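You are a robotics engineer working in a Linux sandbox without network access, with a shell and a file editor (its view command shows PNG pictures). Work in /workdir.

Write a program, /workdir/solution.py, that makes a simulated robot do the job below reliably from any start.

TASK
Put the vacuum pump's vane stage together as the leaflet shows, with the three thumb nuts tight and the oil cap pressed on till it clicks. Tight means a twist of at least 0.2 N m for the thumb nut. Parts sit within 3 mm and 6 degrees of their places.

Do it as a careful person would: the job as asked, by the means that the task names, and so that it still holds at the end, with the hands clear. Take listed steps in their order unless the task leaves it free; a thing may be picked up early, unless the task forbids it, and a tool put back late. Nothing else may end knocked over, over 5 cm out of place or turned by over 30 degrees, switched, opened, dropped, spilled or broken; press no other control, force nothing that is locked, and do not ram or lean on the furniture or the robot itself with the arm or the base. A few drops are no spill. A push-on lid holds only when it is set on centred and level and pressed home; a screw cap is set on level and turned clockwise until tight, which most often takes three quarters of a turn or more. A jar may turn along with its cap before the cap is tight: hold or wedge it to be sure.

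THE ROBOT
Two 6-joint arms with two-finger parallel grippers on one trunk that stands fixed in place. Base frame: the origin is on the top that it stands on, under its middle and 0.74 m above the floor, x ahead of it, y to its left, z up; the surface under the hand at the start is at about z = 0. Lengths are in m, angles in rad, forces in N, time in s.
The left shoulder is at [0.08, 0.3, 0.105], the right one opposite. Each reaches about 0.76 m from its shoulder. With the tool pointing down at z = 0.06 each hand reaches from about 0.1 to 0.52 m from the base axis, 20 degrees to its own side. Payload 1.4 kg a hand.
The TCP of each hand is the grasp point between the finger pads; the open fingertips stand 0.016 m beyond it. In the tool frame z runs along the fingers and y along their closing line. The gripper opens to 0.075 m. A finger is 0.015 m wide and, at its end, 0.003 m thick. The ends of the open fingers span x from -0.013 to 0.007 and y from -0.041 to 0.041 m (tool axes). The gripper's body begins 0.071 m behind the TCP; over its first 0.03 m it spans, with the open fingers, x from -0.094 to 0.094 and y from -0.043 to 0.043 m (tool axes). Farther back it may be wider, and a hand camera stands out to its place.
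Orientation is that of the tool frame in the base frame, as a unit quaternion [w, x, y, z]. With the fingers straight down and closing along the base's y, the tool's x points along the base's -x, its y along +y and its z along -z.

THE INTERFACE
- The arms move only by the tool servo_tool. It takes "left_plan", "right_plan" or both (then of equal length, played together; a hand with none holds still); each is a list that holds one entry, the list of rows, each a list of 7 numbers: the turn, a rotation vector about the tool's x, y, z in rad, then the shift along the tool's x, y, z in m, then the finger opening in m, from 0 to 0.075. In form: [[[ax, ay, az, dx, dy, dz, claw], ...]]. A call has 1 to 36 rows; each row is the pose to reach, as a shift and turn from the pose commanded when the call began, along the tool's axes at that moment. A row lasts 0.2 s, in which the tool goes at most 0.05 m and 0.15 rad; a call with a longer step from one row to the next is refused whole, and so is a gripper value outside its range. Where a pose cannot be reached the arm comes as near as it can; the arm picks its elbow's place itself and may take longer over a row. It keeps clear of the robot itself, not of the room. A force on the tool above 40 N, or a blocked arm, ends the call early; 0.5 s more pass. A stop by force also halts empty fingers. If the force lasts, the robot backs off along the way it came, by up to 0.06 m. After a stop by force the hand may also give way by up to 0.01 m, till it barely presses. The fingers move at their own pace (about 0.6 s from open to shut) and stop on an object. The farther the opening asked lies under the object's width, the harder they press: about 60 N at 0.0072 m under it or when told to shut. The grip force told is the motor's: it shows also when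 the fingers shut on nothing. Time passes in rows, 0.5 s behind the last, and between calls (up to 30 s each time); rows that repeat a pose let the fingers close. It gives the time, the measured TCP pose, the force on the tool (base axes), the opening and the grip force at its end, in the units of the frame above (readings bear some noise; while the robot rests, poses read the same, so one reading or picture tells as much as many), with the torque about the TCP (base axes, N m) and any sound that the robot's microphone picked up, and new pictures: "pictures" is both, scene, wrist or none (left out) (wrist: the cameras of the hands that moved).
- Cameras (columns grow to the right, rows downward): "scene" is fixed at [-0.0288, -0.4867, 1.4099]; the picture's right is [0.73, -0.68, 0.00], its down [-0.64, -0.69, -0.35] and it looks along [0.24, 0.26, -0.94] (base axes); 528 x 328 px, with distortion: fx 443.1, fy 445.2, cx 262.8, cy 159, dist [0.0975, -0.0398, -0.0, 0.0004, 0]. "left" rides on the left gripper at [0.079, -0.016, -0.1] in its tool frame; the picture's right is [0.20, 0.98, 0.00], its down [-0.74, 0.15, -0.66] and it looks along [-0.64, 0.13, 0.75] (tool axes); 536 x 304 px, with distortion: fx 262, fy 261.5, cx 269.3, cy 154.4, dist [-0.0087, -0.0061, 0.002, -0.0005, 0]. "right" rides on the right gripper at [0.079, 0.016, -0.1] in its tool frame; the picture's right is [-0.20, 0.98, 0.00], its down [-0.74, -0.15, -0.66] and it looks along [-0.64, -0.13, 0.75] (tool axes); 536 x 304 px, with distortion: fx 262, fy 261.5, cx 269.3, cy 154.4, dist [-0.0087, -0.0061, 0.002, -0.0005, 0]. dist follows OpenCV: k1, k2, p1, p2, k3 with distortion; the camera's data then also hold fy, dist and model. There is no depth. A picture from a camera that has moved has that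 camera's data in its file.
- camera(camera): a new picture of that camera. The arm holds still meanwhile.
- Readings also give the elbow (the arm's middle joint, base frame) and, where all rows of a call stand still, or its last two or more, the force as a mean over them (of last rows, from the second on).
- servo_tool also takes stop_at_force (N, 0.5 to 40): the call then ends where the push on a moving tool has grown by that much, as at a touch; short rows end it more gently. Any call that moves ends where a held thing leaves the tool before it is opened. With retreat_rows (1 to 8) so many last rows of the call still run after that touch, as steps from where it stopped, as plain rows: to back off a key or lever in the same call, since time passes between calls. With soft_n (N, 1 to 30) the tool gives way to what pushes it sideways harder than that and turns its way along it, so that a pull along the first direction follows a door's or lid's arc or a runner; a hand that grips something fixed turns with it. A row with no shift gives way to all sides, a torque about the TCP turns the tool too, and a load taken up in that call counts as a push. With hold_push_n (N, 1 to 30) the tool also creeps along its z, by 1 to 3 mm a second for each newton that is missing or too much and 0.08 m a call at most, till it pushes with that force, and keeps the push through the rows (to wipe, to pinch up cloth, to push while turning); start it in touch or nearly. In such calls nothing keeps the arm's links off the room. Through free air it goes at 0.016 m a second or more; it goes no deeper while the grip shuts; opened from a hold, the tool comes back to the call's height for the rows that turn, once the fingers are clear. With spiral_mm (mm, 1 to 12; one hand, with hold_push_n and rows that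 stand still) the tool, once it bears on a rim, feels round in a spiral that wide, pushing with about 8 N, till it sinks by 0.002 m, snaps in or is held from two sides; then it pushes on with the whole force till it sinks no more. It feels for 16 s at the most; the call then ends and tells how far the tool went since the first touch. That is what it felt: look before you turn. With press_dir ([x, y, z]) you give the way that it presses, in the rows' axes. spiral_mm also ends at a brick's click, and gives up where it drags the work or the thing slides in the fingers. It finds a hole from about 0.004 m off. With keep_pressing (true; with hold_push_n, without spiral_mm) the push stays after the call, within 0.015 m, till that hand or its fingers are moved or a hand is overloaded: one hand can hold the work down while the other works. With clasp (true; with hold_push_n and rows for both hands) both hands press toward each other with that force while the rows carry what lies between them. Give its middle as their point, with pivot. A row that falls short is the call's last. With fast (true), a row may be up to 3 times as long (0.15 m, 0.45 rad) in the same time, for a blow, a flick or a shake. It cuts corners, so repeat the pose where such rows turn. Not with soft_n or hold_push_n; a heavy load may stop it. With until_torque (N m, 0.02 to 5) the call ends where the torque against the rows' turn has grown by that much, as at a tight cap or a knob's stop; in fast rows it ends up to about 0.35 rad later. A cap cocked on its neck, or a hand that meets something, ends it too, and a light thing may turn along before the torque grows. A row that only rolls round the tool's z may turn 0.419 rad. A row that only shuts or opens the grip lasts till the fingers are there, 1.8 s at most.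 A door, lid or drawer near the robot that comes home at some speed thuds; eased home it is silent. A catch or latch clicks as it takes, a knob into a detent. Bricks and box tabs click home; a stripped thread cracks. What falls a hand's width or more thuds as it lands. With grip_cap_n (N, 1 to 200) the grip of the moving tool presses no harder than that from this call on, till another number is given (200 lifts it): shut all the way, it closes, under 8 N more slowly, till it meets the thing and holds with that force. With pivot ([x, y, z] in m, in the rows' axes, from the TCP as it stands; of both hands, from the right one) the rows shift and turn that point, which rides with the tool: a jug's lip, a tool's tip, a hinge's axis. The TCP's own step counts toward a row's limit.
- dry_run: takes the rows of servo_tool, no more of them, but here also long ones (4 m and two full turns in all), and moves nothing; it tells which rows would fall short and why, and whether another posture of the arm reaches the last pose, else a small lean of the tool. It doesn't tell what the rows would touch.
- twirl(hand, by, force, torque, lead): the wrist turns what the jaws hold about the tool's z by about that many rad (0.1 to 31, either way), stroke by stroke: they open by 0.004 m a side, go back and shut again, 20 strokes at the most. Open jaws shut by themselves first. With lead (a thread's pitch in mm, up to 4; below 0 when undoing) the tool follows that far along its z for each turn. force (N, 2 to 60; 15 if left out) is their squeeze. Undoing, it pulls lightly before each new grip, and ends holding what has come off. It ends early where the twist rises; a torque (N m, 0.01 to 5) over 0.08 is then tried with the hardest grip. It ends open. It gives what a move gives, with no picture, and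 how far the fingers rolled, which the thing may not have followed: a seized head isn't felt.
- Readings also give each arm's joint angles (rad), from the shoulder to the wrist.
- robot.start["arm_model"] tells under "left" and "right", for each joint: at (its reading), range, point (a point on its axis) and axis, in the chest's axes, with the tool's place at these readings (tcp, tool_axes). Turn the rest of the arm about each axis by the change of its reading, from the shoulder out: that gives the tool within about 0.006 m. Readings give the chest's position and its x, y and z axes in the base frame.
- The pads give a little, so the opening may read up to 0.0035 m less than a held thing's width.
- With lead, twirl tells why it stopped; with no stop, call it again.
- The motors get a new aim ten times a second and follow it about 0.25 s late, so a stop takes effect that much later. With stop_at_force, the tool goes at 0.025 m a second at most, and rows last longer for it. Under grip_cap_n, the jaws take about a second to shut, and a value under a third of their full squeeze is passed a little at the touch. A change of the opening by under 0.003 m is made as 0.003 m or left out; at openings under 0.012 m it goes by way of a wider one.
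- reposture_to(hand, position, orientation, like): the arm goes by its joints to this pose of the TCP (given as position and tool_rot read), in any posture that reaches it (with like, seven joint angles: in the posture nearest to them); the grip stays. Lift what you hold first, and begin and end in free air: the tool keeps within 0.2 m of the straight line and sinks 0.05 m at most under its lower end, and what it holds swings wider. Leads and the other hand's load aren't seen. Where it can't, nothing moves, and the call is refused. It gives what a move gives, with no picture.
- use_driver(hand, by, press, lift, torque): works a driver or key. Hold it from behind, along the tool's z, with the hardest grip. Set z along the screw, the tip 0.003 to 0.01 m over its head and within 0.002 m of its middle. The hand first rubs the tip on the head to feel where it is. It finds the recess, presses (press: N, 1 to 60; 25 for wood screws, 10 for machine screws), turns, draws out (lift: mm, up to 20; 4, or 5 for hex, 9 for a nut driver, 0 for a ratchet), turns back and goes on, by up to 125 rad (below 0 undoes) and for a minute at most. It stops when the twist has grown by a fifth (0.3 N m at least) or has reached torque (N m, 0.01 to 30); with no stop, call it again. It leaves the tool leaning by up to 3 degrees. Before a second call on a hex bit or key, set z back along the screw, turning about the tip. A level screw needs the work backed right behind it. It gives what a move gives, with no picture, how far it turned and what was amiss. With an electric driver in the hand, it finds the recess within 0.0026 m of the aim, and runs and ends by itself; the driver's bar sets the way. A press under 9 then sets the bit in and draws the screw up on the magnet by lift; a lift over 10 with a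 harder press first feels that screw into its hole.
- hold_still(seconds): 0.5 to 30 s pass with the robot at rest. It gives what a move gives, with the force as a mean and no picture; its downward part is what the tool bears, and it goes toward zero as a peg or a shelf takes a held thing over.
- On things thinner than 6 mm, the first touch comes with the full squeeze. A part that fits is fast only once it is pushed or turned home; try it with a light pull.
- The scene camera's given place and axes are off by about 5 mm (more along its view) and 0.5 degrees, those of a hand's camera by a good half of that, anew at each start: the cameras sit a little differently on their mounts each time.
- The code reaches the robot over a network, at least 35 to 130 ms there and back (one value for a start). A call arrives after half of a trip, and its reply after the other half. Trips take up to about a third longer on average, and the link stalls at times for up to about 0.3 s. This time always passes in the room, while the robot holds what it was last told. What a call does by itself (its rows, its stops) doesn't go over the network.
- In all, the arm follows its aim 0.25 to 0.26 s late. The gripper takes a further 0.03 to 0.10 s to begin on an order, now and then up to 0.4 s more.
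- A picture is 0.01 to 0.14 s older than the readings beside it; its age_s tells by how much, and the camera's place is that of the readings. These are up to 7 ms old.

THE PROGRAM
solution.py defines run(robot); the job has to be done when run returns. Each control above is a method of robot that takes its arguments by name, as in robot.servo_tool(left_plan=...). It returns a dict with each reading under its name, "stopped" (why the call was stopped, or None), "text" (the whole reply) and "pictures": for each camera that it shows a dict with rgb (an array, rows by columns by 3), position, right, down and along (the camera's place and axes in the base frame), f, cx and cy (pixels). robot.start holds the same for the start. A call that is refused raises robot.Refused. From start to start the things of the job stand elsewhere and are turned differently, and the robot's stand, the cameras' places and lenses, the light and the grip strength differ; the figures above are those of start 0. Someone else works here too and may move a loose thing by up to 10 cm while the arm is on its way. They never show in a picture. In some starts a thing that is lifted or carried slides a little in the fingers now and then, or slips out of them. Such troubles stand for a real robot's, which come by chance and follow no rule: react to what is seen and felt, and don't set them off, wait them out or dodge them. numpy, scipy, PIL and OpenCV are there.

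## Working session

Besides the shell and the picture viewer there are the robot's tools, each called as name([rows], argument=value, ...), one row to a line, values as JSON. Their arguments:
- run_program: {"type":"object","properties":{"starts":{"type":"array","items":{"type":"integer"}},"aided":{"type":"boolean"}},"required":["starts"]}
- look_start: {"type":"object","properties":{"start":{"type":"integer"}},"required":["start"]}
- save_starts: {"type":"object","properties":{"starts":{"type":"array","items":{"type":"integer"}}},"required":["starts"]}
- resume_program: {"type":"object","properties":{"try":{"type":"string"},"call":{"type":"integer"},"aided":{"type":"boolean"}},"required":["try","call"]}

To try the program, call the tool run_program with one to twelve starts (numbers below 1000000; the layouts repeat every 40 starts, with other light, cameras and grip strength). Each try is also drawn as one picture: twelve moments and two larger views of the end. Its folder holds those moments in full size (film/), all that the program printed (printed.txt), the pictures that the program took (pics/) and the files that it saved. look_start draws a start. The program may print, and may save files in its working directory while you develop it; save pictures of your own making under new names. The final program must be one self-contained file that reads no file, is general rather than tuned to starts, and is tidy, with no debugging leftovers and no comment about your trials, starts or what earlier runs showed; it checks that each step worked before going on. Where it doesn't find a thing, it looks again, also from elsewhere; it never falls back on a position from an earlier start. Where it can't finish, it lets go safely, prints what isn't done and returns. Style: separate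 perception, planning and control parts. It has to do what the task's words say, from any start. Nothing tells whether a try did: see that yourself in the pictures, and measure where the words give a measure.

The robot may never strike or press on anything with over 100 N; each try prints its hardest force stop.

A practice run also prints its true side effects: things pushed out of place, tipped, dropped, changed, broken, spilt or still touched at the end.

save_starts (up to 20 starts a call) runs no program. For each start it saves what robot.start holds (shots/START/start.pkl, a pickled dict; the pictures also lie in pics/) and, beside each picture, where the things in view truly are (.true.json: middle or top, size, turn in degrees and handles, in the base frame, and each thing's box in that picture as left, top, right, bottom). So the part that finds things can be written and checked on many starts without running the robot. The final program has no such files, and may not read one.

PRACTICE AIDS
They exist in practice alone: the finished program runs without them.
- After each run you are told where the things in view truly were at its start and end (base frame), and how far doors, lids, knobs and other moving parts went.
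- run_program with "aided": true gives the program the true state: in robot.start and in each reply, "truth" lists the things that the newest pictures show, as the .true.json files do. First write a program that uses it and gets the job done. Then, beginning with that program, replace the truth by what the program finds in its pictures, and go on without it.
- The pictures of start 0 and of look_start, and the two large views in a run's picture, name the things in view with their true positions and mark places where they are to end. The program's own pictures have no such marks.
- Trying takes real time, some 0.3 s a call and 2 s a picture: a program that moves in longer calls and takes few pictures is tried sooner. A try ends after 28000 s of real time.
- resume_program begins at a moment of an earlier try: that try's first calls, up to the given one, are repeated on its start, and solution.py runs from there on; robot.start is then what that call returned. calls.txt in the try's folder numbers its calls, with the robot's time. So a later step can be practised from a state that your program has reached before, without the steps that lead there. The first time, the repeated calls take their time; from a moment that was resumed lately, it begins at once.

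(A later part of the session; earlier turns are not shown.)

```bash
cd /workdir && sed -n 1180,1800p solution.py
```

```text
            if moved and moved.support > fit.support + 0.05 + 6 / fit.length:
                fit = moved
        if overview:
            fit.soften(hand.curvature())
        if fit.support < (self.proof(thing.kind, fit, 0.7) if doubt > 0.01 else 0.45):
            return thing.parent is hand and fit.length > 400 and self.regain(hand, thing, blockers)
        if fit.surprise(T, cov) > 25:
            if not len(thing.kind.grips):
                self.belief.loosen(hand.slot[12:], 2 * hand.SLACK)
            elif fit.support < 0.6 or fit.surprise(T, cov + 4 * jolt) > 25:
                return None
            else:
                size = next(s for s in (0.03, 0.1, 0.3, 1, 4) if s == 4 or fit.surprise(T, cov + s * jolt) < 10)
                self.belief.cov[np.ix_(thing.slot, thing.slot)] += size * jolt
        trust = 0.2 if overview else 1.0
        self.belief.update(hand.camera, thing, fit.T, trust * fit.information, trust * fit.pull)
        return True

    def may_lean(self, kind):
        return kind in (RING, COVER) and self.lost_near is not None

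    def proof(self, kind, fit, usual):
        """The share of an outline that has to show. A leaning disc shows less, but a long outline seldom
        fits by chance."""
        return min(usual - self.lenience.get(kind, 0.0), 0.58 if self.may_lean(kind) and fit.length > 600 else 1.0)

    def regain(self, hand, thing, blockers):
        """Looks for a big held thing that has slid or tipped far in the fingers. Tells whether it shows."""
        pads, cov = shift(0, 0, 0.008), thing.jolt() + np.diag(spread(2, 2, 0.4, 0.4) ** 2)
        slides = [pads @ twist([roll, tilt, 0, 0, 0, z]) @ inverse(pads)
                  for roll, tilt, z in itertools.product((-0.15, 0, 0.15), (-0.3, 0, 0.3), (0, 0.008, 0.014))]
        fits = [fit_shape(self.picture, thing.shape, inverse(hand.camera.local) @ slide @ thing.local, cov, blockers)
                for slide in slides]
        fit = max(fits, key=lambda fit: fit.support if fit and fit.length > 400 else 0)
        if not fit or fit.support < 0.5:
            return False
        thing.put(hand, hand.camera.local @ fit.T, spread(3, 3, 3, 3))
        self.belief.update(hand.camera, thing, fit.T, fit.information, fit.pull)
        return True

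    def shows_colour(self, thing, spots):
        """Whether the newest picture has the colour of a thing at some spots of it."""
        spots = apply(inverse(self.viewer.camera.pose()) @ thing.pose(), spots)
        in_view = self.picture.shows(self.picture.project(spots)).all()
        return in_view and self.picture.shows_colour(thing.kind.colour, spots)

    def sort_ends(self, cap):
        """Turns the estimate of the cap end for end if its dark bore says so. Tells whether an end shows."""
        T, middle = inverse(self.viewer.camera.pose()) @ cap.pose(), cap.shape.middle
        facing = unit(inverse(T)[:3, 3] - middle)[2]
        if abs(facing) < 0.45:
            return False
        radii = np.reshape([2.5 * MM, 8.5 * MM], (2, 1, 1))
        rings = apply(T, middle * (1 + np.sign(facing)) + spin(Z, ALL_ROUND * DEG)[:, :3, 0] * radii)
        inner, outer = np.median(self.picture.sample(self.picture.rgb, self.picture.project(rings))[..., 0], axis=1)
        if (inner < 0.7 * outer) != (facing < 0):
            cap.turn_by(shift(2 * middle) @ spin(X, np.pi))
        return True

    def sort_lugs(self, ring):
        """Turns the estimate of the ring by whole lugs if the newest picture shows the gap between them elsewhere."""
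        T, turns = inverse(self.viewer.camera.pose()) @ ring.pose(), spin(Z, np.arange(6) * np.pi / 3)
        blockers, cov = self.blockers(self.viewer, ring), np.diag(spread(0.5, 0.5, 0.5, 0.5) ** 2)
        fits = [Outline(self.picture, ring.shape, way, blockers).refine(way, way, cov, (1.5,)) for way in T @ turns]
        evidence = np.array([(fit.support - 0.4) * fit.length for fit in fits])
        if unit(inverse(T)[:3, 3])[2] > 0.5 and evidence.max() > evidence[0] + 15:
            ring.turn_by(turns[evidence.argmax()])

    # ---- finding things. Once one has been lost, they may lie any way, and on top of others.

    def discover(self, kind):
        """Adds a thing of the kind if the newest picture shows one that isn't known yet."""
        camera, shape = self.viewer.camera.pose(), kind.shape
        blockers, fits = self.blockers(self.viewer), []
        tilt, yaw = (2.5, 3) if self.lost_near is None else (5, 6)
        streaks = lying_pins(self.picture, camera) if kind is PIN else []
        for k, T in enumerate(streaks + self.candidates(camera, kind)):
            prior = inverse(camera) @ T
            ray = np.r_[0, 0, 0, unit(inverse(prior)[:3, 3])] * 0.012
            cov = level(T, spread(tilt, yaw, 2 + 10 * shape.radius, 0.1)) + np.outer(ray, ray)
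            fit = fit_shape(self.picture, shape, prior, cov, blockers)
            if fit is not None and fit.length > 0.4 * Outline(self.picture, shape, fit.T).length:
                fit.support += 0.4 * (k < len(streaks))
                fits.append((fit, T))
        fits.sort(key=lambda f: 6 / f[0].length - f[0].support)
        rays = [apply(fit.T, shape.middle[None])[0] for fit, _ in fits]
        for k, (fit, T) in enumerate(fits):
            beaten = any(angle_between(better, rays[k]) * norm(better) < min(shape.radius, 0.04) for better in rays[:k])
            if not beaten and self.is_convincing(kind, fit) and not self.may_be_known(kind, rays[k]):
                return self.admit(kind, fit, T)
        return None

    def candidates(self, camera, kind):
        """Rough poses at which the newest picture may show a thing of the kind."""
        if kind is LEAFLET:
            places = np.mgrid[0.3:0.75:0.008, -0.7:0.7:0.008, 0:1].reshape(3, -1).T
            return scan(self.picture, camera, *upper_edges(kind.shape, np.eye(4)), places,
                        spin(Z, np.arange(-0.6, 0.6, 0.03)), 8)
        table = np.mgrid[-0.15:0.72:0.004, -0.85:0.85:0.004, 0:1].reshape(3, -1).T
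        seen = apply(inverse(camera), table)
        table = table[(room_in_view(seen) > -0.06) & (norm(seen) < min(0.64, 1.8 * camera[2, 3])) & in_work_area(table)]
        found, places = list(self.picked_from.get(kind, ())), self.resting_places(table, kind)
        for rest in kind.rests[:1 if self.lost_near is None else None]:
            middles = apply(inverse(camera), places + apply(rest, kind.shape.middle[None]))
            likely = room_in_view(middles) > 0.005
            if len(kind.grips):
                spots = middles[likely, None] + (kind.spots - kind.shape.middle) * rest[2, 2]
                likely[likely] = self.picture.shows_colour(kind.colour, spots)
            found += scan(self.picture, camera, *upper_edges(kind.shape, rest), places[likely],
                          spin(Z, kind.yaws(rest)) @ rest, 8)
        if self.may_lean(kind):
            found += leaning_discs(self.picture, camera, kind.shape, self.leaning_places(camera, table))
        return found

    def leaning_places(self, camera, table):
        """Places in view, above some places of the table, for the middle of a disc that leans or stands on edge."""
        places = np.concatenate([table + height * Z for height in np.arange(0.022, 0.12, 0.016)])
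        places = places[(room_in_view(apply(inverse(camera), places)) > -0.01) & (STAND.distance(places) > 0.012)]
        room = self.distance(places, size=0.04)
        borne = (places[:, 2] < 0.06) | (room < 0.035)
        return places[(room > 0.004) & borne & (self.distance(places, size=0.2) > 0.045)]

    def resting_places(self, table, kind):
        """Free places, at or above some places of the table, on which a thing of the kind may rest."""
        places = table
        for thing in self.things if self.lost_near is not None else ():
            T = thing.pose()
            for solid in thing.shape.solids:
                top = solid.corners[:, 2].max() * Z
                above = solid.distance(apply(inverse(T), table) * [1, 1, 0] + top) < 0.3 * kind.shape.radius
                places = np.r_[places, table[above] + T[2, 3] * Z + top]
        return places[self.distance(places + 3 * MM * Z, size=0.7 * kind.shape.radius) > 2 * MM]

    def is_convincing(self, kind, fit):
        if (fit.support < self.proof(kind, fit, kind.proof)
                or self.picture.shows_colour(kind.colour, apply(fit.T, kind.spots)) == kind.plain):
            return False
        if kind is LEAFLET:
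            return fit.length > 200 and np.linalg.eigvalsh(fit.information[3:5, 3:5]).min() > (2 * MM) ** -2
        T = self.viewer.camera.pose() @ fit.T
        middle = apply(T, kind.shape.middle[None])
        room = min(self.distance(middle, size=0.7 * kind.shape.radius)[0], STAND.distance(middle)[0] + 0.01)
        unhidden = 0.8 if self.lost_near is None else 0.55
        return (in_work_area(middle)[0] and room > min(middle[0, 2] - kind.shape.lowest(T), 0.014) / 4
                and np.mean(room_in_view(apply(fit.T, kind.shape.corners)) > -0.008) > self.proof(kind, fit, 0.85)
                and fit.length > unhidden * Outline(self.picture, kind.shape, fit.T).length)

    def may_be_known(self, kind, middle):
        """Whether a known thing of the kind may have its middle there, in the frame of the camera."""
        for thing in self.all(kind):
            T, J = self.belief.relation(self.viewer.camera, thing)
            J, miss = T[:3, :3] @ J[3:], middle - apply(T, kind.shape.middle[None])[0]
            cov = J @ self.belief.cov @ J.T + np.eye(3) * (4 * MM) ** 2 + np.outer(middle, middle) * 0.04 ** 2
            if miss @ np.linalg.solve(cov, miss) < 14:
                return True
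        return False

    def admit(self, kind, fit, T):
        """Adds a thing that was fitted near the pose T. It rests on the table unless it leans or overhangs another."""
        camera = self.viewer.camera
        footprint = apply(camera.pose() @ fit.T, kind.shape.skin) * [1, 1, 0] + 4 * MM * Z
        overhangs = self.lost_near is not None and self.distance(footprint).min() < -2 * MM
        if overhangs or self.may_lean(kind) and T[2, 2] < 0.99:
            thing = self.add(kind, T, spread(10, 10, 50, 5))
        else:
            yaw = 0.1 if len(kind.yaws(T)) == 1 else 20
            thing = self.add(kind, shift(0, 0, -kind.shape.lowest(T)) @ T, spread(0.05, yaw, 50, 0.2))
            if kind is ROTOR:  # on its rim, it may rest at any roll
                self.belief.loosen(thing.slot[2:3], 12 * DEG)
        fit.soften(self.viewer.curvature())
        self.belief.update(camera, thing, fit.T, 0.2 * fit.information, 0.2 * fit.pull)
        thing.seen = True
        for other in self.things[:-1]:
            if (other.parent is None and other.shape.radius < 0.7 * kind.shape.radius
                    and self.distance(other.middle()[None], but=other)[0] < 0):
                self.things.remove(other)  # it was only a part of this one
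        if kind in CONTENTS:
            content, places = CONTENTS[kind]
            for place in places:
                self.add(content, shift(np.array(place) * MM), spread(0.7, 1, 0.4, 0.2), thing)
        return thing


# ======================================================================================
# Planning: free space, routes, and the choice of arm and grip
# ======================================================================================

PARKED = np.array([-0.8, -0.25, 1.55, 1.4, np.pi / 2, 0])
TUCKED = np.array([-0.45, 1.2, 1.4, np.pi / 2, 0])  # all joints but the first, so that the arm swings past the mast
HAND_BULK = np.array([[0, 0, -0.03], [-0.04, 0, -0.09], [0.04, 0, -0.09]])
EASY_LOW = np.maximum(JOINT_LOW, [-2.3, -0.5, 0.55, -2, 0.5, -3])
NATURAL_DOWN = unit(np.array([0.176, 0, 1]))  # in the tool frame, as the hand works best leaning a little
APPROACH = 0.03  # the height from which the fingers come down on a thing
LETTING_GO = np.array([0, 0.005])  # how much wider than a thing the fingers are, before and after
LEAFLET_BERTH = 0.012  # it is only ever seen from afar


class Seat:
    """A place for a thing, in the frame of the thing that takes it. Heights count from that place: the
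    thing meets the first rim at mouth, and the fingers let go at release. push is in N."""

    def __init__(self, kind, parent, local, mouth=0.0, release=0.0, push=0.0):
        self.kind, self.parent, self.local, self.push = kind, parent, local, push
        self.mouth, self.release, self.entry = mouth * MM, release * MM, (mouth + 16) * MM
        self.thing, self.done = None, False

    def pose(self, height=0.0):
        return shift(0, 0, height) @ (np.eye(4) if self.parent is None else self.parent.pose()) @ self.local

    def offset(self, thing):
        """The turn and shift from the seat to the thing along the base's axes, less the turn that a round
        thing doesn't show."""
        T = inverse(self.pose()) @ thing.pose()
        return np.kron(np.eye(2), self.pose()[:3, :3]) @ untwist(T @ spin(Z, -yaw_of(T)) if thing.kind.round else T)


def ease(q):
    """Like joint_margin, but it also keeps the arm from folding onto itself or stretching straight."""
    return np.minimum(joint_margin(q), np.nan_to_num((q - EASY_LOW).min(-1), nan=-1.0))


def is_parked(hand):
    return abs(hand.q - PARKED).max() < 0.1


def between(waypoints, step=0.03):
    """Joint vectors along straight lines through the waypoints, the first one included."""
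    parts = [np.asarray(waypoints[:1])]
    for a, b in zip(waypoints, waypoints[1:]):
        parts.append(np.linspace(a, b, int(abs((b - a) * [1, 1, 1, 0.7, 0.6, 0.4]).max() / step) + 2)[1:])
    return np.concatenate(parts)


class Planner:
    def __init__(self, world, seed):
        self.world, self.random = world, np.random.default_rng(seed)

    @staticmethod
    def link_spheres(points):
        """Spheres along the upper arm, the forearm and the wrist."""
        centres = [points[..., a, :] + t * (points[..., a + 1, :] - points[..., a, :])
                   for a, ts in ((1, (0.25, 0.5, 0.75, 1)), (2, (0.25, 0.5, 0.75, 1)), (3, (1,))) for t in ts]
        return np.stack(centres, -2), np.full(len(centres), 0.045)

    @staticmethod
    def with_load(hand, spheres, ignore, pad):
        """Some spheres of a hand, and more on the skin of what it holds."""
        if hand.held is None or hand.held is ignore:
            return spheres
        skin = apply(hand.held.local, hand.held.shape.skin)
        return np.r_[spheres, np.c_[skin, np.full(len(skin), pad)]]

    def elbow_room(self, hand, q, ignore=None):
        """The least distance of the hand from its own upper arm, and of both from the stand."""
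        T, points, _ = hand.chain.links(q)
        guard = self.with_load(hand, guard_spheres(hand.camera_y), ignore, 0.015)
        centres, upper_arm = apply(T, guard[:, :3]), np.linspace(points[:, 1], points[:, 2], 14, axis=1)
        distance = np.minimum(norm(centres[:, :, None] - upper_arm[:, None]).min(2) - 0.03, STAND.distance(centres))
< truncated lines 260-370 >
...its way to a point."""
        places = np.mgrid[0.2:0.48:0.03, -0.5:0.51:0.03, 0:1].reshape(3, -1).T
        room = np.minimum(STAND.distance(places + 0.003 * Z), self.world.distance(places + 0.003 * Z, but=thing))
        places = places[room > thing.shape.radius + 0.03]
        return places[np.argsort(norm(places - thing.middle()) + norm(places - near))]

    def spare_seat(self, thing, seat):
        """A free place on the table, standing or lying, that the thing can be brought to and from which it
        gets to its seat with the least fuss."""
        def holds(where):
            return np.concatenate([self.grip_costs(hand, thing, where).min(0) for hand in self.world.hands.values()])

        def seats(rests):
            return [Seat(kind, None, shift(place) @ spin(Z, self.random.uniform(0, 2 * np.pi)) @ rest)
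                    for place in places for rest in rests]
        kind, held = thing.kind, isinstance(thing.parent, Hand)
        places = self.free_places(thing, (seat or thing).pose()[:3, 3])[:80:2]
        steady = seats(kind.rests[:2])
        spares = steady + seats(kind.topples)
        there = np.array([holds(spare) for spare in spares])
        onward, transfer = (there + (holds(seat) if seat else 0)).min(1), (there[:, None] + there).min(2)
        onward[len(steady):] = 20
        for _ in range(2):
            onward = np.minimum(onward, (transfer + onward).min(1) + 3)
        total = onward + (0 if held else (there + holds(None)).min(1))
        if held:  # failing all else, it is let down as it hangs in the fingers
            x, y, z = thing.pose()[2, :3]
            as_it_hangs = kind.resting(np.arctan2(np.hypot(x, y), z), np.arctan2(x, y))
            for spare in [spares[k] for k in np.argsort(total)] + seats([as_it_hangs]):
                if self.best_turn(thing.parent, spare) is not None:
                    return spare
        elif np.isfinite(total.min()):
            return spares[total.argmin()]
        thing.barred, thing.misses = {}, 0
        raise Trouble("there is no way to grip it")

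    def rough_grips(self, thing):
        """Tool poses, from the middle of a thing in a tight spot, at which the wide open fingers only just
        get round its top, best first: (hand, pose). One finger may be close to it and the other far off,
        and both may stop a little short of its middle."""
        yaw, pitch, roll = self.random.uniform([0, -48, -8], [360, 65, 8], (6000, 3)).T * DEG
        side, short = self.random.integers(-1, 2, len(yaw)), self.random.choice([0, 0.003, 0.006], len(yaw))
        tools = spin(Z, yaw) @ spin(X, roll) @ spin(Y, -pitch) @ DOWN
        along, across = spin(Z, yaw)[:, :3, 0], spin(Z, yaw)[:, :3, 1]
        skin = apply(thing.pose(), thing.shape.skin) - thing.middle()
        half_width, short = abs(skin @ across.T).max(0), np.minimum(short, 0.55 * abs(skin @ along.T).max(0))
        beside = across * (side * (half_width + 0.004))[:, None] - along * (short * np.sign(pitch))[:, None]
        height = max(skin[:, 2].max() - 0.007, skin[:, 2].min() + 0.002)
        tools = shift(beside + height * Z) @ tools @ shift(-FINGER_TIP.mean(0) - np.outer(side, Y) * WIDE_OPEN / 2)
        hands = list(self.world.hands.values())
        cost = np.array([self.cost(hand, shift(thing.middle()) @ tools, (0, APPROACH), WIDE_OPEN, thing, 0.0)
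                         for hand in hands])
        cost += 100 * (half_width + short) + self.random.uniform(0, 0.3, cost.shape)
        best = np.argsort(cost, axis=None)[:min(30, np.isfinite(cost).sum())]
        return [(hands[h], tools[k]) for h, k in zip(*np.unravel_index(best, cost.shape))]

    def fingertips_on(self, hand, thing):
        """The pose in the thing at which the shut fingertips touch the highest place of its top."""
        crown = thing.kind.crowns[apply(thing.pose(), thing.kind.crowns)[:, 2].argmax()]
        cost = self.cost(hand, thing.pose() @ shift(crown + 0.002 * Z) @ FINGERTIPS, (0, APPROACH), 0.0, thing)
        if np.isinf(cost.min()):
            raise Trouble("the fingertips cannot get on top of it")
        return shift(crown) @ FINGERTIPS[(cost + abs(FINGERTIPS[:, 2, 0])).argmin()]

    def viewpoint(self, hand, point, distance, unlike, axis):
        """A tool pose from which the camera sees a point well: from above, along an axis, and from
        another side than before. Where there is no room, it stays a little farther off."""
        yaw, pitch, farther = np.array(list(itertools.product(ALL_ROUND, PITCHES, (0, 0.025, 0.05)))).T
        tools = spin(Z, yaw * DEG) @ spin(Y, -pitch * DEG) @ DOWN
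        rays = tools[:, :3, :3] @ hand.camera.local[:3, :3] @ unit(np.array([0, -0.28, 1]))
        tools[:, :3, 3] = point - tools[:, :3, :3] @ hand.camera.local[:3, 3] - (distance + farther[:, None]) * rays
        cost = self.cost(hand, tools, (0,), WIDE_OPEN, None, 0.035) + 80 * farther
        cost += angle_between(rays, -Z) ** 2 + 1.2 * (1 - (rays @ axis) ** 2)
        cost += 0.1 * np.nan_to_num(abs(hand.joints_for(tools) - hand.q).max(1))
        cost += 40 * np.maximum(tools[:, 0, 3] - 0.48, 0)  # other things may stand at the back of the bench
        for eye in unlike:
            cost += 3 * np.exp(-(angle_between(rays, point - eye) / 0.4) ** 2)
        return tools[cost.argmin()] if np.isfinite(cost.min()) else None

    def stroke(self, nut, seat):
        """A hand, and a long clockwise run of grips on a nut that it can sweep through, in the seat's frame."""
        options = []
        for grips, hand in itertools.product(NUT_SWEEPS, self.world.hands.values()):
            free = self.cost(hand, seat.pose() @ grips, (0, APPROACH), NUT_OPENING, nut, 0.003) < 2.5
            run = max(np.split(grips, np.flatnonzero(~free)), key=len)[1:]
            options.append((hand, run[max(0, len(run) - 36) // 2:][:36]))
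        hand, run = max(options, key=lambda option: min(len(option[1]), 30) - is_parked(option[0]))
        if len(run) < 6:
            raise Trouble("the fingers have no room to turn it")
        return hand, run

    def best_turn(self, hand, seat):
        """The turn in the seat that suits the hand that holds the thing; None if it is out of reach."""
        thing = hand.held
        tools = seat.pose(seat.release) @ thing.kind.turns @ inverse(thing.local)
        cost = self.cost(hand, tools, (0, seat.entry - seat.release), hand.gap + LETTING_GO, thing, -0.003, leeway=0.07)
        return thing.kind.turns[cost.argmin()] if np.isfinite(cost.min()) else None


class Reach:
    """One way for a hand to take a thing: how wide it opens, the height from which it comes down, which
    is clear of all around, and the room that the fingers have on the way."""

    def __init__(self, planner, thing, hand, k):
        self.planner, self.thing, self.hand, self.k = planner, thing, hand, k
        plays = np.arange(0.002, 0.0081, 0.0015)
        gaps = np.minimum(thing.kind.widths[k] + 2 * (abs(thing.kind.asides[k]) + plays), WIDE_OPEN)
        self.opening = gaps[np.minimum([self.room_at([0], gap)[0] for gap in gaps], plays).argmax()]
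        heights = np.arange(6) * APPROACH / 2
        rooms = self.room_at(heights, self.opening)
        best = 2 + np.minimum(rooms[2:], 0.012).argmax()
        self.height, self.room = heights[best], rooms[:best + 1].min()

    def pose(self, height=0.0):
        kind = self.thing.kind
        return shift(0, 0, height) @ self.thing.pose() @ kind.grips[self.k] @ shift(0, kind.asides[self.k], 0)

    def joints(self, heights):
        return self.hand.joints_for(shift(np.outer(heights, Z)) @ self.pose())

    def room_at(self, heights, gap):
        q = self.joints(heights)
        room = self.planner.clearance(self.hand, np.nan_to_num(q), gap, self.thing, alone=True, table=False)
        return np.where(ease(q) > 0, room, -1)


class Lookout:
    """Chooses from where to look for things: high postures in which the camera looks nearly straight down."""

    def __init__(self, world, planner):
        self.world, self.planner = world, planner
        cells = np.mgrid[0:0.7:0.025, -0.8:0.81:0.025, 0.02:0.03].reshape(3, -1).T
        reach = np.min([norm(cells - hand.chain.base) for hand in world.hands.values()], axis=0)
        self.cells = cells[(reach < 0.68) & (STAND.distance(cells) > 0.02)]
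        hand = world.hands["left"]
        q = planner.random.uniform([-1.9, -0.4, 1.0, 0.9, 0.7, -1.95], [0.9, 0.4, 2.0, 1.45, 2.4, 1.95], (30000, 6))
        tool = hand.chain.tool(q)
        self.postures = q[(abs(tool[:, 2, 3] - 0.32) < 0.05) & (tool[:, 1, 3] > 0.02)
                          & ((tool @ hand.camera.local)[:, 2, 2] < -0.85)][:400]

    @staticmethod
    def close_to(point):
        """The place where a thing was lost, and a ring of places to which it may have rolled."""
        ring = point + 0.15 * spin(Z, np.arange(7) * 2 * np.pi / 7)[:, :3, 0]
        return [point, *ring[in_work_area(ring)]]

    def expectation(self, near=None):
        """How likely each cell is to hold a missing thing: close to where it was, or among the others."""
        known = [thing.pose()[:2, 3] for thing in self.world.things if thing.parent is None]
        middle = np.mean([(0.3, 0.0)] * 2 + known, axis=0)
        likely = np.exp(-0.5 * norm((self.cells[:, :2] - middle) / [0.3, 0.4]) ** 2)
        return likely if near is None else likely + 200 * np.exp(-0.5 * (norm(self.cells - near) / 0.08) ** 2)

    def coverage(self, hand, q, kinds):
        """For each kind, posture and cell: how well a thing that stands there would show, from 0 to 1."""
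        cameras = hand.pose_at(q) @ hand.camera.local
        seen = (self.cells - cameras[:, None, :3, 3]) @ cameras[:, :3, :3]
        room, sharpness = room_in_view(seen), np.clip((0.66 - norm(seen)) / 0.16, 0, 1)
        return sharpness * [np.clip((room - min(kind.shape.radius, 0.07)) / 0.04 + 0.3, 0, 1) for kind in kinds]

    def next_view(self, kinds, wanted):
        """The hand and posture that show most of the wanted cells for the least travel."""
        options = []
        for hand in self.world.hands.values():
            gain = np.einsum("kpc,kc->p", self.coverage(hand, self.postures, kinds), wanted)
            gain *= np.minimum(self.planner.clearance(hand, self.postures, 0.0, alone=True),
                               self.planner.elbow_room(hand, self.postures)) > 0.04
            gain /= 1 + 0.06 * abs(self.postures - hand.q).max(1) + 0.3 * is_parked(hand)
            options.append((gain.max(), hand, self.postures[gain.argmax()]))
        return max(options, key=lambda option: option[0])[1:]


# ======================================================================================
# Control: moving one arm against the friction of its joints
# ======================================================================================

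def read_pose(reply, name):
    w, x, y, z = reply[name + "_tool_rot"]
    return pose(Rotation.from_quat([x, y, z, w]).as_matrix(), reply[name + "_position"])


def read_joints(reply, hand):
    """The joint readings, sharpened by the tool's pose, which is told with more digits."""
    q = np.array(reply[hand.name + "_joint angles"])[[0, 1, 3, 4, 5, 6]]
    T, told = hand.chain.tool(q), read_pose(reply, hand.name)
    miss = np.r_[untwist(told @ inverse(T))[:3], told[:3, 3] - T[:3, 3]]
    J, weight = hand.chain.jacobian(q, T[:3, 3]), np.repeat([8e-4, 1e-4], 3) ** -2
    return q + np.linalg.solve(J.T @ (J * weight[:, None]) + np.eye(6) / 7e-4 ** 2, J.T @ (weight * miss))


STIFFNESS = np.array([80.0, 80, 80, 10, 10, 10])  # of the joints, in N m per rad
SCATTER = np.array([2.1, 3.6, 4.2, 3.3, 2.3, 2.8]) * 1e-3  # of where they come to rest


class Lag:
    """A joint stops short of its aim by its friction, and droops under weight. This learns by how
    much, with a small Kalman filter for each joint."""

    def __init__(self, hand):
        self.hand = hand
        # Columns: friction and its growth with reach and with load, then the same for droop.
        self.terms = MM * np.array([[10, 0, 0, 0, 0, 0], [20, 60, 30, -2, -10, -120], [21, 20, 35, -4, -30, -120],
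                                    [24, 0, 250, 0, 0, -980], [22, 0, 200, 0, 0, -980], [18, 0, 0, 0, 0, -980]])
        sigma = abs(self.terms) * [0.25, 0.25, 0.8, 0.25, 0.25, 0.25] + MM * np.array([1, 15, 0, 3, 25, 0])
        self.cov = sigma[:, :, None] ** 2 * np.eye(6)

    def causes(self, q, heading):
        own, load = self.hand.levers(q)
        own = own - [0, 0.25, 0.25, 0, 0, 0]
        return np.stack(np.broadcast_arrays(heading, heading * own, heading * abs(load), 1, own, load), -1)

    def aim(self, q, heading=0.0):
        """The aim that brings the joints to q, each coming from the side that its heading tells."""
        return q + (self.causes(q, heading) * self.terms).sum(-1)

    def learn(self, miss, heading, driven, scatter):
        self.cov[:, [0, 3], [0, 3]] += 0.0005 ** 2
        for j, causes in zip(np.flatnonzero(driven), self.causes(self.hand.q, heading)[driven]):
            gain = self.cov[j] @ causes / (causes @ self.cov[j] @ causes + scatter ** 2 + 0.1 * miss[j] ** 2)
            self.terms[j] -= gain * miss[j]
            self.cov[j] -= np.outer(gain, causes @ self.cov[j])


class Arm:
    """Turns joint paths into rows for one arm, and passes what it is told on to the world."""

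    def __init__(self, robot, world, hand):
        self.robot, self.world, self.hand, self.name = robot, world, hand, hand.name
        self.lag, self.command, self.opening, self.clicked = Lag(hand), None, WIDE_OPEN, False
        self.take(robot.hold_still(seconds=0.5))

    def take(self, reply):
        """Passes a reply's readings and pictures on to the world."""
        self.reply = reply
        self.clicked |= any(sound in str(reply.get("heard")) for sound in ("snap", "click"))
        for hand in self.world.hands.values():
            hand.moved_to(read_joints(reply, hand))
            hand.gap = reply[hand.name + "_finger_gap"]
        if reply.get("stopped") or any("out of reach" in key for key in reply):
            self.command = None
        empty = self.hand.gap < 0.5 * self.hand.held_gap or "left the tool" in str(reply["stopped"])
        if self.hand.held is not None and empty:
            self.world.lose(self.hand.held)
            raise Slip("it slipped out of the fingers")
        if self.name in (reply.get("pictures") or {}):
            self.world.look(self.hand, reply["pictures"][self.name])

    def anchor(self):
        """Makes the commanded pose, which the rows count from, a known one."""
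        T = self.hand.chain.tool(self.lag.aim(self.hand.q))
        x, y, z, w = Rotation.from_matrix(T[:3, :3]).as_quat().tolist()
        with contextlib.suppress(self.robot.Refused):
            self.take(self.robot.reposture_to(hand=self.name, position=T[:3, 3].tolist(), orientation=[w, x, y, z]))
```

```bash
cd /workdir && sed -n 1800,2434p solution.py | head -c 29000
```

```text
            self.take(self.robot.reposture_to(hand=self.name, position=T[:3, 3].tolist(), orientation=[w, x, y, z]))
        self.command = T

    def send(self, aims, look=False, openings=None, **options):
        """Runs through the joint aims, one row each, with more rows where a step is too long."""
        if self.command is None:
            self.anchor()
        chain = self.hand.chain
        openings = np.broadcast_to(self.opening if openings is None else openings, len(aims))
        rows, last = [], self.command
        for T, opening in zip(chain.tool(np.asarray(aims)), openings):
            step = untwist(inverse(last) @ T)
            count = int(max(norm(step[:3]) / 0.148, norm(step[3:]) / 0.049)) + 1
            rows += [(last @ twist(step * k / count), float(opening)) for k in range(1, count + 1)]
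            last = T
        self.opening = float(openings[-1])
        while rows and self.command is not None:
            now, rows = rows[:36], rows[36:]
            plan = [[*untwist(inverse(self.command) @ T).tolist(), opening] for T, opening in now]
            self.command = now[-1][0]
            self.take(self.robot.servo_tool(**{self.name + "_plan": [plan]}, **options,
                                            pictures="wrist" if look and not rows else "none"))
        return self.command is not None

    def paced(self, path, stride):
        """The path cut into rows of even length that start and end gently."""
        T = self.hand.chain.tool(path)
        turn = np.arccos(np.clip((np.einsum("nij,nij->n", T[1:, :3, :3], T[:-1, :3, :3]) - 1) / 2, -1, 1))
        along = np.r_[0, np.cumsum(np.maximum(norm(np.diff(T[:, :3, 3], axis=0)) / stride, turn / 0.125))]
        marks = np.cumsum(np.r_[0.5, np.ones(max(0, int(np.ceil(along[-1] - 1)))), 0.5])
        return np.array([np.interp(marks / marks[-1] * along[-1], along, joint) for joint in path.T]).T

    def follow(self, path, stride=0.04, look=False, learn=True, **options):
        """Follows a path of joint vectors that begins where the arm is."""
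        start = self.hand.q
        marks = self.paced(np.asarray(path), stride)
        steps = np.diff(marks, axis=0, prepend=start[None])
        heading = np.clip(steps / 0.0008, -1, 1)
        aims = self.lag.aim(np.r_[[start], marks, marks[-1:], marks[-1:]],
                            np.r_[heading[:1], heading, heading[-1:], 0 * heading[:1]])
        done = self.send(np.clip(aims, JOINT_LOW + 0.003, JOINT_HIGH - 0.003), look, **options)
        miss = self.hand.q - marks[-1]
        far = abs(marks[-1] - start).max() > 0.4
        if done and learn:
            driven = (abs(heading[-1]) == 1) & (abs(marks[-1] - start) > 0.004) & (abs(miss) < 0.02)
            self.lag.learn(miss, heading[-1], driven, 0.01 if far else 0.004)
        if far or learn and abs(miss).max() > 0.015:
            self.command = None
        return done

    def line_to(self, tool):
        """The path that takes the true tool straight to a pose."""
        start = self.hand.pose()
        step = untwist(inverse(start) @ tool)
        count = int(max(norm(step[:3]) / 0.1, norm(step[3:]) / 0.01)) + 1
        path = self.hand.joints_for(np.array([start @ twist(step * k / count) for k in range(1, count + 1)]))
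        if joint_margin(path).min() < -0.04:
            raise Trouble("the arm cannot reach that pose")
        return np.r_[[self.hand.q], path]

    def move(self, tool, stride=0.012, **options):
        return self.follow(self.line_to(tool), stride, **options)

    def nudge(self, tool, point, tolerance, **options):
        """Corrects a small miss of a point that rides with the tool. Each joint that moves comes to
        rest a little at random, so only those move that are worth it."""
        hand = self.hand
        change = tool @ inverse(hand.pose())
        miss = np.r_[untwist(change)[:3], apply(change, point[None])[0] - point] / tolerance
        if norm(miss) > 6:
            return self.move(tool, **options)
        J = hand.chain.jacobian(hand.q + hand.error(hand.q), point) / tolerance[:, None]
        choices = []
        for moving in itertools.product((0, 1), repeat=6):
            A = J * moving
            step = np.linalg.solve(A.T @ A + np.eye(6) / 0.05 ** 2, A.T @ miss)
            outside = max(0.0, -joint_margin(hand.q + step))
            choices.append((np.sum((A @ step - miss) ** 2) + np.sum((A * SCATTER) ** 2) + 1e3 * outside, step))
        return self.follow([hand.q, hand.q + min(choices[1:], key=lambda choice: choice[0])[1]], **options)

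    def rise(self, height, **options):
        return self.move(shift(0, 0, height) @ self.hand.pose(), **options)

    def can_follow(self, path, opening):
        """Asks the robot whether it would let the arm go along a path."""
        if self.command is None:
            self.anchor()
        tools = self.hand.chain.tool(self.lag.aim(path[np.linspace(0, len(path) - 1, min(len(path), 36)).astype(int)]))
        plan = np.array([[*untwist(inverse(self.command) @ T), opening] for T in tools])
        for last, turn in itertools.pairwise(plan[:, :3]):
            if norm(turn - last) > np.pi:  # past half a turn, keep going the same way round
                turn *= 1 - 2 * np.pi / norm(turn)
        with contextlib.suppress(self.robot.Refused):
            return "fall short" not in self.robot.dry_run(**{self.name + "_plan": [plan.tolist()]})["text"]
        return False

    def press(self, force):
        """Pushes straight down with a force, or as much of it as the wrist bears, by aiming each joint
        past its place. Then it lets up again."""
        hand = self.hand
        torque = hand.chain.jacobian(hand.q + hand.error(hand.q), hand.pose()[:3, 3])[5] * -force
        torque *= min(1.0, 0.33 / abs(torque / STIFFNESS).max())
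        shares = np.r_[np.linspace(0, 1, 7)[1:], 1, 1, 1][:, None]
        self.send(self.lag.aim(hand.q + shares * torque / STIFFNESS, np.clip(torque, -1, 1)))
        self.rest(rows=2, look=True)

    def wring(self, path, torque, briskly):
        """Turns what the fingers hold clockwise along a path: briskly till it gets stiff, then in ever
        smaller steps till it withstands a torque at rest. Returns the most that it withstood."""
        hand, withstood = self.hand, [0.0]
        if briskly and self.follow(path, learn=False, until_torque=0.35):
            return 0.0
        fine = np.insert(path, range(1, len(path)), (path[1:] + path[:-1]) / 2, axis=0)
        k = norm(fine - hand.q).argmin()
        while withstood[-1] < torque and k < len(fine) - 1:
            k = min(k + 1 + int(14 * (torque - withstood[-1])) * (len(withstood) > 1), len(fine) - 1)
            self.send([self.lag.aim(fine[k], np.clip((fine[k] - fine[k - 1]) / 0.002, -1, 1))] * 3)
            wound_up = yaw_of(hand.chain.tool(hand.q) @ inverse(hand.chain.tool(fine[k]))) * STIFFNESS[5]
            withstood.append(min(self.reply[self.name + "_ft_torque"][2], wound_up + 0.1))
        return max(withstood)

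    def is_gripping(self):
        return self.opening == 0 and self.hand.gap > 0.002

    def shut_on(self, width):
        self.rest(0.0, rows=4)
        if abs(self.hand.gap + MM - width) > 3 * MM:
            raise Trouble("the fingers missed it")

    def open_by(self, width):
        self.rest(min(self.hand.gap + width, WIDE_OPEN), rows=3)

    def feel_in(self, force, radius):
        """Presses down and feels round in a spiral till the held thing sinks."""
        still, down = [[0.0] * 6 + [self.opening]] * 2, (-self.hand.pose()[2, :3]).tolist()
        reply = self.robot.servo_tool(**{self.name + "_plan": [still]}, hold_push_n=force, spiral_mm=radius / MM,
                                      press_dir=down, pictures="wrist")
        self.command = None
        self.take(reply)

    def rest(self, opening=None, rows=1, look=False, **options):
        """Stays put, perhaps to move the fingers or to take a picture."""
        return self.send([self.lag.aim(self.hand.q)] * rows, look, opening, **options)


# ======================================================================================
# The job
# ======================================================================================

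PARTS = {PIN: 2, ROTOR: 1, RING: 1, VANE: 4, COVER: 1, NUT: 3, CAP: 1}
ON_THE_TABLE = {PUMP: 1, LEAFLET: 1, RING: 1, COVER: 1, VANE_RACK: 1, PIN_RACK: 1, ROTOR: 1, NUT: 3, CAP: 1}
PUSH_FIT = 27.0  # N, enough for the tightest dowel or cap
TIGHT = 0.2  # N m, the least twist of a nut
THREAD = 6.8 * 2 * np.pi  # the most that a nut turns before it is down
HOME = 0.002  # how far from its place a part may seem to be


class Job:
    def __init__(self, robot, seed=0):
        self.world = World()
        self.planner = Planner(self.world, seed)
        self.lookout = Lookout(self.world, self.planner)
        self.arms = {name: Arm(robot, self.world, hand) for name, hand in self.world.hands.items()}
        self.to_do = dict(PARTS)

    # ---- the steps of the leaflet

    def seats(self):
        """The seats in their order. The first two nuts come up again, to be tried once the third is down."""
        def at(x, y, z):
            return shift(x * MM, y * MM, z * MM)
        pump, = self.world.all(PUMP)
        for x, y in DOWELS:
            yield Seat(PIN, pump, at(x, y, -12), mouth=12, push=PUSH_FIT)
        yield Seat(ROTOR, pump, at(*SHAFT, 0), mouth=24.5)
        yield Seat(RING, pump, at(0, 0, 0), mouth=STUD_MM, release=14)
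        for quarter in spin(Z, np.arange(4) * np.pi / 2):
            yield Seat(VANE, self.world.all(ROTOR)[0], quarter @ at(18.5, 0, 0), mouth=STAGE_MM, release=15)
        yield Seat(COVER, pump, at(0, 0, STAGE_MM), mouth=STUD_MM - STAGE_MM)
        nuts = [Seat(NUT, pump, at(x, y, STAGE_MM + COVER_MM), mouth=14.5, release=7.5) for x, y in STUDS]
        yield from nuts + nuts[:2]
        yield Seat(CAP, self.world.all(COVER)[0], at(0, 0, 23.2), mouth=8, push=PUSH_FIT)

    def assemble(self):
        self.persist("table", self.survey)
        for seat in self.seats():
            self.complete(seat)

    def complete(self, seat):
        def step():
            if not seat.done:
                self.fill(seat)
            if seat.kind is NUT:
                self.screw_down(seat)
        self.persist(seat.kind.name, step, seat)
        self.to_do[seat.kind] -= not seat.done
        seat.done = True

    def persist(self, name, step, seat=None):
        """Repeats a step till it has worked, and backs off after each failure."""
        for attempt in range(16):
            try:
                if attempt:
                    self.back_off(seat)
                return step()
            except Trouble as trouble:
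                print(f"{name}: {trouble}")
        raise Impasse(f"{name}: giving up")

    def fill(self, seat):
        """Brings a part home in its seat, by way of free places on the table if one grip won't do. A part
        that an earlier attempt has left in the seat is checked once more before it is taken out."""
        if seat.thing in self.world.things and seat.thing.fitted:
            with contextlib.suppress(Trouble):
                seat.thing.seen = None
                return self.check(self.arm_near(seat.thing.middle()), seat)
        for _ in range(4):
            self.search(PARTS)
            if seat.kind is CAP and self.world.lost_near is not None:
                self.tell_ends(*self.world.all(CAP))
            if self.planner.grips(self.loose(seat), seat):
                break
            self.rearrange(self.planner.random.choice(self.loose(seat)), seat)
        arm = self.pick(seat)
        self.present(arm, seat)
        seat.thing = arm.hand.held
        with contextlib.suppress(Slip):  # so near to the seat, it may well have fallen in
            self.insert(arm, seat)
        self.release(arm, seat)
        self.check(arm, seat)

    def rearrange(self, thing, seat):
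        """Puts a thing where, or so that, it is easier to take to its seat."""
        self.confirm(self.arm_near(thing.middle()), thing)
        try:
            spare = self.planner.spare_seat(thing, seat)
        except Trouble:
            arm = self.fish_out(thing)
            spare = self.planner.spare_seat(thing, seat)
        else:
            spare.thing = thing
            arm = self.pick(spare)
        self.set_down(arm, spare)
        if not thing.seen:
            self.confirm(arm, thing)

    def back_off(self, seat):
        """Gets the hands clear of the work, and puts down what they hold."""
        for arm in self.arms.values():
            if not is_parked(arm.hand):
                if arm.hand.held is None and arm.is_gripping():
                    arm.open_by(0.007)
                self.get_clear(arm)
                if arm.hand.held is not None:
                    self.set_down(arm, self.planner.spare_seat(arm.hand.held, seat))

    def finish(self):
        """Lets go, and takes both hands away."""
        for arm in self.arms.values():
            with contextlib.suppress(Trouble):
                if arm.hand.held is not None:
                    self.back_off(None)
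                if not is_parked(arm.hand):
                    self.travel(arm, PARKED)

    def report(self):
        undone = ", ".join(f"{count} x {kind.name}" for kind, count in self.to_do.items() if count)
        print(f"Not done: {undone}." if undone else "The vane stage is together, the nuts are tight and the cap is on.")

    # ---- getting about

    def get_clear(self, arm):
        """Lifts the hand out of the work: straight up as far as the wrist can, then by shoulder and elbow alone."""
        for _ in range(2):
            try:
                arm.rise(APPROACH, learn=False)
            except Trouble:
                arm.follow([arm.hand.q, self.planner.raised(arm.hand, arm.hand.q, APPROACH)], learn=False)

    def travel(self, arm, goal, opening=None, look=False):
        if opening is not None and not self.planner.may_open(arm.hand, opening):
            self.get_clear(arm)
        path = self.planner.route(arm.hand, goal, max(arm.hand.gap, opening or 0))
        if opening is not None:
            arm.opening = opening
        arm.follow(path, look=look)

    def use(self, hand):
        """The arm of a hand, once the other arm is out of its way."""
        for arm in self.arms.values():
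            if arm.hand is not hand and not is_parked(arm.hand):
                self.travel(arm, PARKED)
        return self.arms[hand.name]

    def arm_near(self, point):
        return self.use(min(self.world.hands.values(),
                            key=lambda hand: norm(point - hand.chain.base) + 0.1 * is_parked(hand)))

    def close_in(self, arm, target, tolerance):
        """Brings the tool to a target, checking by sight. The target is a function, as each picture may shift it."""
        misses, setbacks = [], 0
        while True:
            misses.append(norm((target() - arm.hand.pose())[:3, 3]))
            setbacks += len(misses) > 1 and misses[-1] > 0.8 * min(misses[:-1])
            if misses[-1] < tolerance or setbacks == 3:
                break
            arm.nudge(target(), target()[:3, 3], spread(1.5, 1.5, 1, 1), look=True)
        if misses[-1] > tolerance + 0.0025:
            raise Trouble("the fingers do not get to it")

    # ---- finding things

    def survey(self):
        for arm in self.arms.values():
            arm.follow(between([arm.hand.q, self.planner.raised(arm.hand, arm.hand.q, 0.1), PARKED]), look=True)
        self.search(ON_THE_TABLE)

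    def search(self, wanted):
        """Looks the table over, view by view, till so many things of each kind are known. A soft picture
        or a flat light hides some edges, so less proof will do as time goes on. How a lost thing lies is
        told only by a close look."""
        def missing():
            return [kind for kind, count in wanted.items() if len(self.world.all(kind)) < count]
        unseen, lost_near = {kind: 1.0 for kind in missing()}, self.world.lost_near
        for k, point in enumerate(() if lost_near is None else self.lookout.close_to(lost_near)):
            if missing():
                self.look_around(point, missing(), 1 if k else 4)
        for view in range(48):
            kinds = [kind for kind in missing() if kind is not LEAFLET or view < 8]
            if not kinds:
                return
            likely = self.lookout.expectation(lost_near)
            hand, posture = self.lookout.next_view(kinds, [likely * unseen[kind] for kind in kinds])
            self.travel(self.use(hand), posture, 0.0, look=True)
            for kind, shown in zip(kinds, self.lookout.coverage(hand, hand.q[None], kinds)):
                unseen[kind] = unseen[kind] * (1 - 0.8 * shown[0])
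                self.world.lenience[kind] = kind.lenience * np.interp(view, (3, 9, 24), (0, 0.65, 1))
                while kind in missing() and (thing := self.world.discover(kind)):
                    if lost_near is not None:
                        self.world.things.remove(thing)
                        self.look_around(thing.middle(), [kind], 3)
                        break
        raise Impasse("found no " + ", no ".join(kind.name for kind in kinds))

    def look_around(self, point, kinds, views):
        """Looks at a place from several sides, till a thing of one of the kinds has shown from two."""
        arm, eyes = self.arm_near(point), []
        while len(eyes) < views and self.look_at(arm, point, 0.25, eyes, 0.0):
            eyes.append(arm.hand.camera.pose()[:3, 3])
            for thing in filter(None, map(self.world.discover, kinds)):
                if self.inspect(arm, thing, eyes[-1:]) is None:
                    self.inspect(arm, thing, [eyes[-1], arm.hand.camera.pose()[:3, 3]])
                if thing.seen:
                    return
                self.world.things.remove(thing)

    def look_at(self, arm, point, distance, unlike, opening, axis=Z):
        """Takes a picture of a point from another side than some earlier ones, if the arm can."""
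        tool = self.planner.viewpoint(arm.hand, point, distance, unlike, axis)
        if tool is not None:
            self.travel(arm, arm.hand.joints_for(tool), opening, look=True)
        return tool is not None

    def inspect(self, arm, thing, unlike=(), distance=0.2, axis=Z):
        """Takes a good look at a thing, and tells whether it shows."""
        distance += 0.6 * thing.shape.radius
        shows = self.look_at(arm, thing.middle(), distance, unlike, WIDE_OPEN, axis) and thing.seen
        if shows and thing.kind is RING and thing.parent is None:
            self.world.sort_lugs(thing)
        return shows

    def confirm(self, arm, thing, unlike=(), axis=Z):
        """Takes a good look at a thing, and counts it as lost if it doesn't show."""
        if not self.inspect(arm, thing, unlike, axis=axis):
            self.world.lose(thing)
            raise Trouble("it is not where it seemed to be")

    def tell_ends(self, cap):
        """Looks at an end of the cap, to know which way round it is."""
        arm, eyes = self.arm_near(cap.middle()), []
        while len(eyes) < 3:
            self.confirm(arm, cap, eyes, cap.pose()[:3, 2])
            if self.world.sort_ends(cap):
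                return
            eyes.append(arm.hand.camera.pose()[:3, 3])

    def get_bearings(self, arm, thing, q):
        """Looks at a thing from a safe distance till the hand knows its way to a posture close to it."""
        hand, eyes = arm.hand, []
        while len(eyes) < 3 and hand.doubt(q, thing) > 4.5 * MM:
            self.inspect(arm, thing, eyes, 0.2 if eyes else 0.23)
            eyes.append(hand.camera.pose()[:3, 3])

    # ---- picking up

    def loose(self, seat):
        """The parts that may go to a seat: the one that is meant for it, else all that are in none."""
        if seat.thing in self.world.things:
            return [seat.thing]
        return [thing for thing in self.world.all(seat.kind) if not thing.fitted]

    def may_go(self, arm, way_down, opening):
        """Whether there is a free route to a way down, and the robot lets the arm go along both."""
        with contextlib.suppress(Trouble):
            return arm.can_follow(np.r_[self.planner.route(arm.hand, way_down[0], opening), way_down], opening)
        return False

    def choose(self, seat):
        """The best way to take a part for the seat."""
        for thing, hand, k in self.planner.grips(self.loose(seat), seat):
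            reach, arm = Reach(self.planner, thing, hand, k), self.use(hand)
            if self.may_go(arm, reach.joints((reach.height, reach.height / 2, 0, -0.003)), reach.opening):
                return arm, reach
            thing.bar(hand, k)
        raise Trouble("no grip on it is left to try")

    def reach_for(self, seat):
        """Brings open fingers over a thing for the seat, planning anew if a closer look shifts it."""
        for _ in range(8):
            arm, reach = self.choose(seat)
            hand, thing, planned = arm.hand, reach.thing, reach.joints([0])[0]
            if seat.parent is not None:
                over_seat = hand.joints_for(seat.pose(seat.entry) @ thing.kind.turns @ thing.kind.grips[reach.k])
                self.get_bearings(arm, seat.parent, over_seat[ease(over_seat).argmax()])
            self.get_bearings(arm, thing, planned)
            if not abs(reach.joints([0]) - planned).max() < 0.04:
                continue
            before = thing.middle()
            self.travel(arm, reach.joints([reach.height])[0], reach.opening, look=True)
            if not thing.seen:
                self.confirm(arm, thing)
            if norm(thing.middle() - before) < 0.008 and reach.room_at([0], reach.opening)[0] > min(reach.room - MM, 0):
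                if norm((hand.pose() - reach.pose(reach.height))[:3, 3]) < APPROACH:
                    return arm, reach
                thing.bar(hand, reach.k)
        raise Trouble("the hand does not get over it")

    def pick(self, seat):
        arm, reach = self.reach_for(seat)
        hand, thing = arm.hand, reach.thing
        thing.bar(hand, reach.k)
        thing.misses += 1
        self.close_in(arm, lambda: reach.pose(reach.height), np.clip(reach.room, 2.5 * MM, 8 * MM))
        flat = thing.middle()[2] - thing.shape.lowest(thing.pose()) < 0.005
        self.close_in(arm, lambda: reach.pose(0.004 * flat), 1.6 * MM)
        if flat:  # the fingertips have to go right down beside it
            arm.rise(thing.shape.lowest(thing.pose()) - apply(hand.pose(), FINGER_TIP)[:, 2].min() - 0.5 * MM,
                     learn=False)
        arm.shut_on(thing.kind.widths[reach.k])
        self.world.grasp(hand, thing, reach.k)
        arm.rise(reach.height, look=True)
        return arm

    def fish_out(self, thing):
        """Lifts a thing that no proper grip gets to, by nipping its top any way that there is room for."""
        for hand, grip in self.planner.rough_grips(thing) if thing.is_small_and_loose() else ():
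            arm = self.use(hand)
            way_down = hand.joints_for(shift(thing.middle() + np.outer([APPROACH, APPROACH / 2, 0], Z)) @ grip)
            if self.may_go(arm, way_down, WIDE_OPEN):
                break
        else:
            raise Trouble("there is no way to grip it")
        self.get_bearings(arm, thing, way_down[-1])
        self.travel(arm, hand.joints_for(shift(thing.middle() + APPROACH * Z) @ grip), WIDE_OPEN, look=True)
        for height in (APPROACH / 2, 0):
            with contextlib.suppress(Trouble):  # near enough may do
                self.close_in(arm, lambda: shift(thing.middle() + height * Z) @ grip, 2 * MM + height / 10)
        arm.rest(0.0, rows=5)
        if not arm.is_gripping():
            raise Trouble("the fingers missed it")
        self.world.nip(hand, thing, thing.shape.middle, spread(5, 10, 3, 2))
        arm.rise(APPROACH, look=True)
        return arm

    # ---- putting in

    def carry(self, arm, seat, height, fine=False, **options):
        """Moves the held thing straight to a height over its seat. Returns how it lies to the seat."""
        thing, goal = arm.hand.held, seat.pose(height)
        if thing.kind.round:
            goal = goal @ spin(Z, yaw_of(inverse(goal) @ thing.pose()))
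        if fine:
            turn = min(1.5, 0.035 / thing.shape.radius)
            arm.nudge(goal @ inverse(thing.local), thing.pose()[:3, 3], spread(turn, turn, 0.7, 1.5), look=True)
        else:
            arm.move(goal @ inverse(thing.local), look=True, **options)
        return seat.offset(thing)

    def present(self, arm, seat):
        hand = arm.hand
        turn = self.planner.best_turn(hand, seat)
        if turn is None:
            raise Trouble("its place is out of reach")
        seat.local = seat.local @ turn
        self.travel(arm, hand.joints_for(seat.pose(seat.entry) @ inverse(hand.held.local)), look=True)

    def line_up(self, arm, seat):
        """Brings the held thing just over the mouth of its seat."""
        offset = seat.offset(arm.hand.held)
        for _ in range(5):
            if offset[5] < seat.mouth + MM:
                arm.rise(seat.mouth + 0.006 - offset[5])
            offset = self.carry(arm, seat, seat.mouth + (0.004 if norm(offset[3:5]) < 0.006 else 0.01), fine=True)
            if norm(offset[3:5]) < 0.8 * MM and abs(offset[2]) * arm.hand.held.shape.radius < 0.6 * MM:
                return

    def insert(self, arm, seat):
        """Lowers the held thing through the mouth of its seat, by sight and then by feel."""
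        thing, arm.clicked = arm.hand.held, False
        for _ in range(4):
            self.line_up(arm, seat)
            if thing.seen is False and thing.shape.radius > 0.04:
                raise Trouble("it has shifted in the fingers")
            offset = self.carry(arm, seat, max(seat.mouth - 0.007, seat.release - 0.002), learn=False)
            if offset[5] > seat.mouth - 0.004:
                if angle_between(arm.hand.pose()[:3, 2], -Z) < 36 * DEG:
                    arm.feel_in(8, 0.004)
                else:  # the soft wrist of a slanting hand would wander off in a spiral
                    arm.press(9)
                offset = seat.offset(thing)
            if norm(offset[3:5]) > 0.008:  # it has slid off to one side
                continue
            if offset[5] < seat.mouth - 0.004:
                break
            self.world.touch(thing, seat.pose(seat.mouth)[2, 3])
        else:
            raise Trouble("it does not go in")
        if offset[5] > seat.release + 0.003:
            offset = self.carry(arm, seat, seat.release, learn=False)
        if seat.push or offset[5] > seat.release + 0.003:
            arm.press(seat.push or 12)
            offset = seat.offset(thing)
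        if offset[5] > seat.release + 0.004 and not seat.push:
            raise Trouble("it sticks on the way in")

    def release(self, arm, seat):
        """Lets go, and looks where the thing has come to rest. All but a nut or a push fit slide on down."""
        thing = seat.thing
        rest = np.clip(seat.offset(thing)[5], 0, seat.mouth - 0.004) * (1 if seat.kind is NUT or seat.push else 0.25)
        self.world.release(arm.hand, thing, seat.parent, seat.local @ shift(0, 0, rest),
                           spread(1, 1, 0.6, 1 + seat.release / MM / 3))
        thing.fitted = True
        arm.open_by(0.007)
        arm.rise(APPROACH, look=True)

    def set_down(self, arm, spare):
        """Leaves the held thing in a free place of the table."""
        thing = arm.hand.held
        self.present(arm, spare)
        self.line_up(arm, spare)
        _, _, yaw, x, y, _ = self.carry(arm, spare, -0.002, learn=False)
        self.world.release(arm.hand, thing, None, shift(x, y, 0) @ spare.pose(),
                           spread(0.05, 3 + abs(yaw) / DEG, 2, 0.2))
        arm.open_by(0.012)
        arm.rise(APPROACH, look=True)

    def check(self, arm, seat):
        """Makes sure that a thing is in its seat, and presses it home if it stands proud."""
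        thing, eyes = seat.thing, []
        while not self.shows_in_seat(thing, seat):
            if len(eyes) == 2:
                self.world.lose(thing)
                raise Trouble("it is not in its place")
            self.inspect(arm, thing, eyes)
            eyes.append(arm.hand.camera.pose()[:3, 3])
        offset = seat.offset(thing)
        if norm(offset[3:5]) > 1.5 * HOME or norm(offset[:3]) > 5 * DEG:
            raise Trouble("it sits askew")
        if thing.kind is CAP and not arm.clicked:
            self.tamp(arm, thing, seat)
            if not arm.clicked:
                raise Trouble("it has not clicked")
        elif thing.kind is not NUT and offset[5] > (HOME / 2 if thing.kind is PIN else HOME):
            if abs(self.tamp(arm, thing, seat)) > HOME + 1.5 * MM:
                raise Trouble("it does not go home")

    def shows_in_seat(self, 
```

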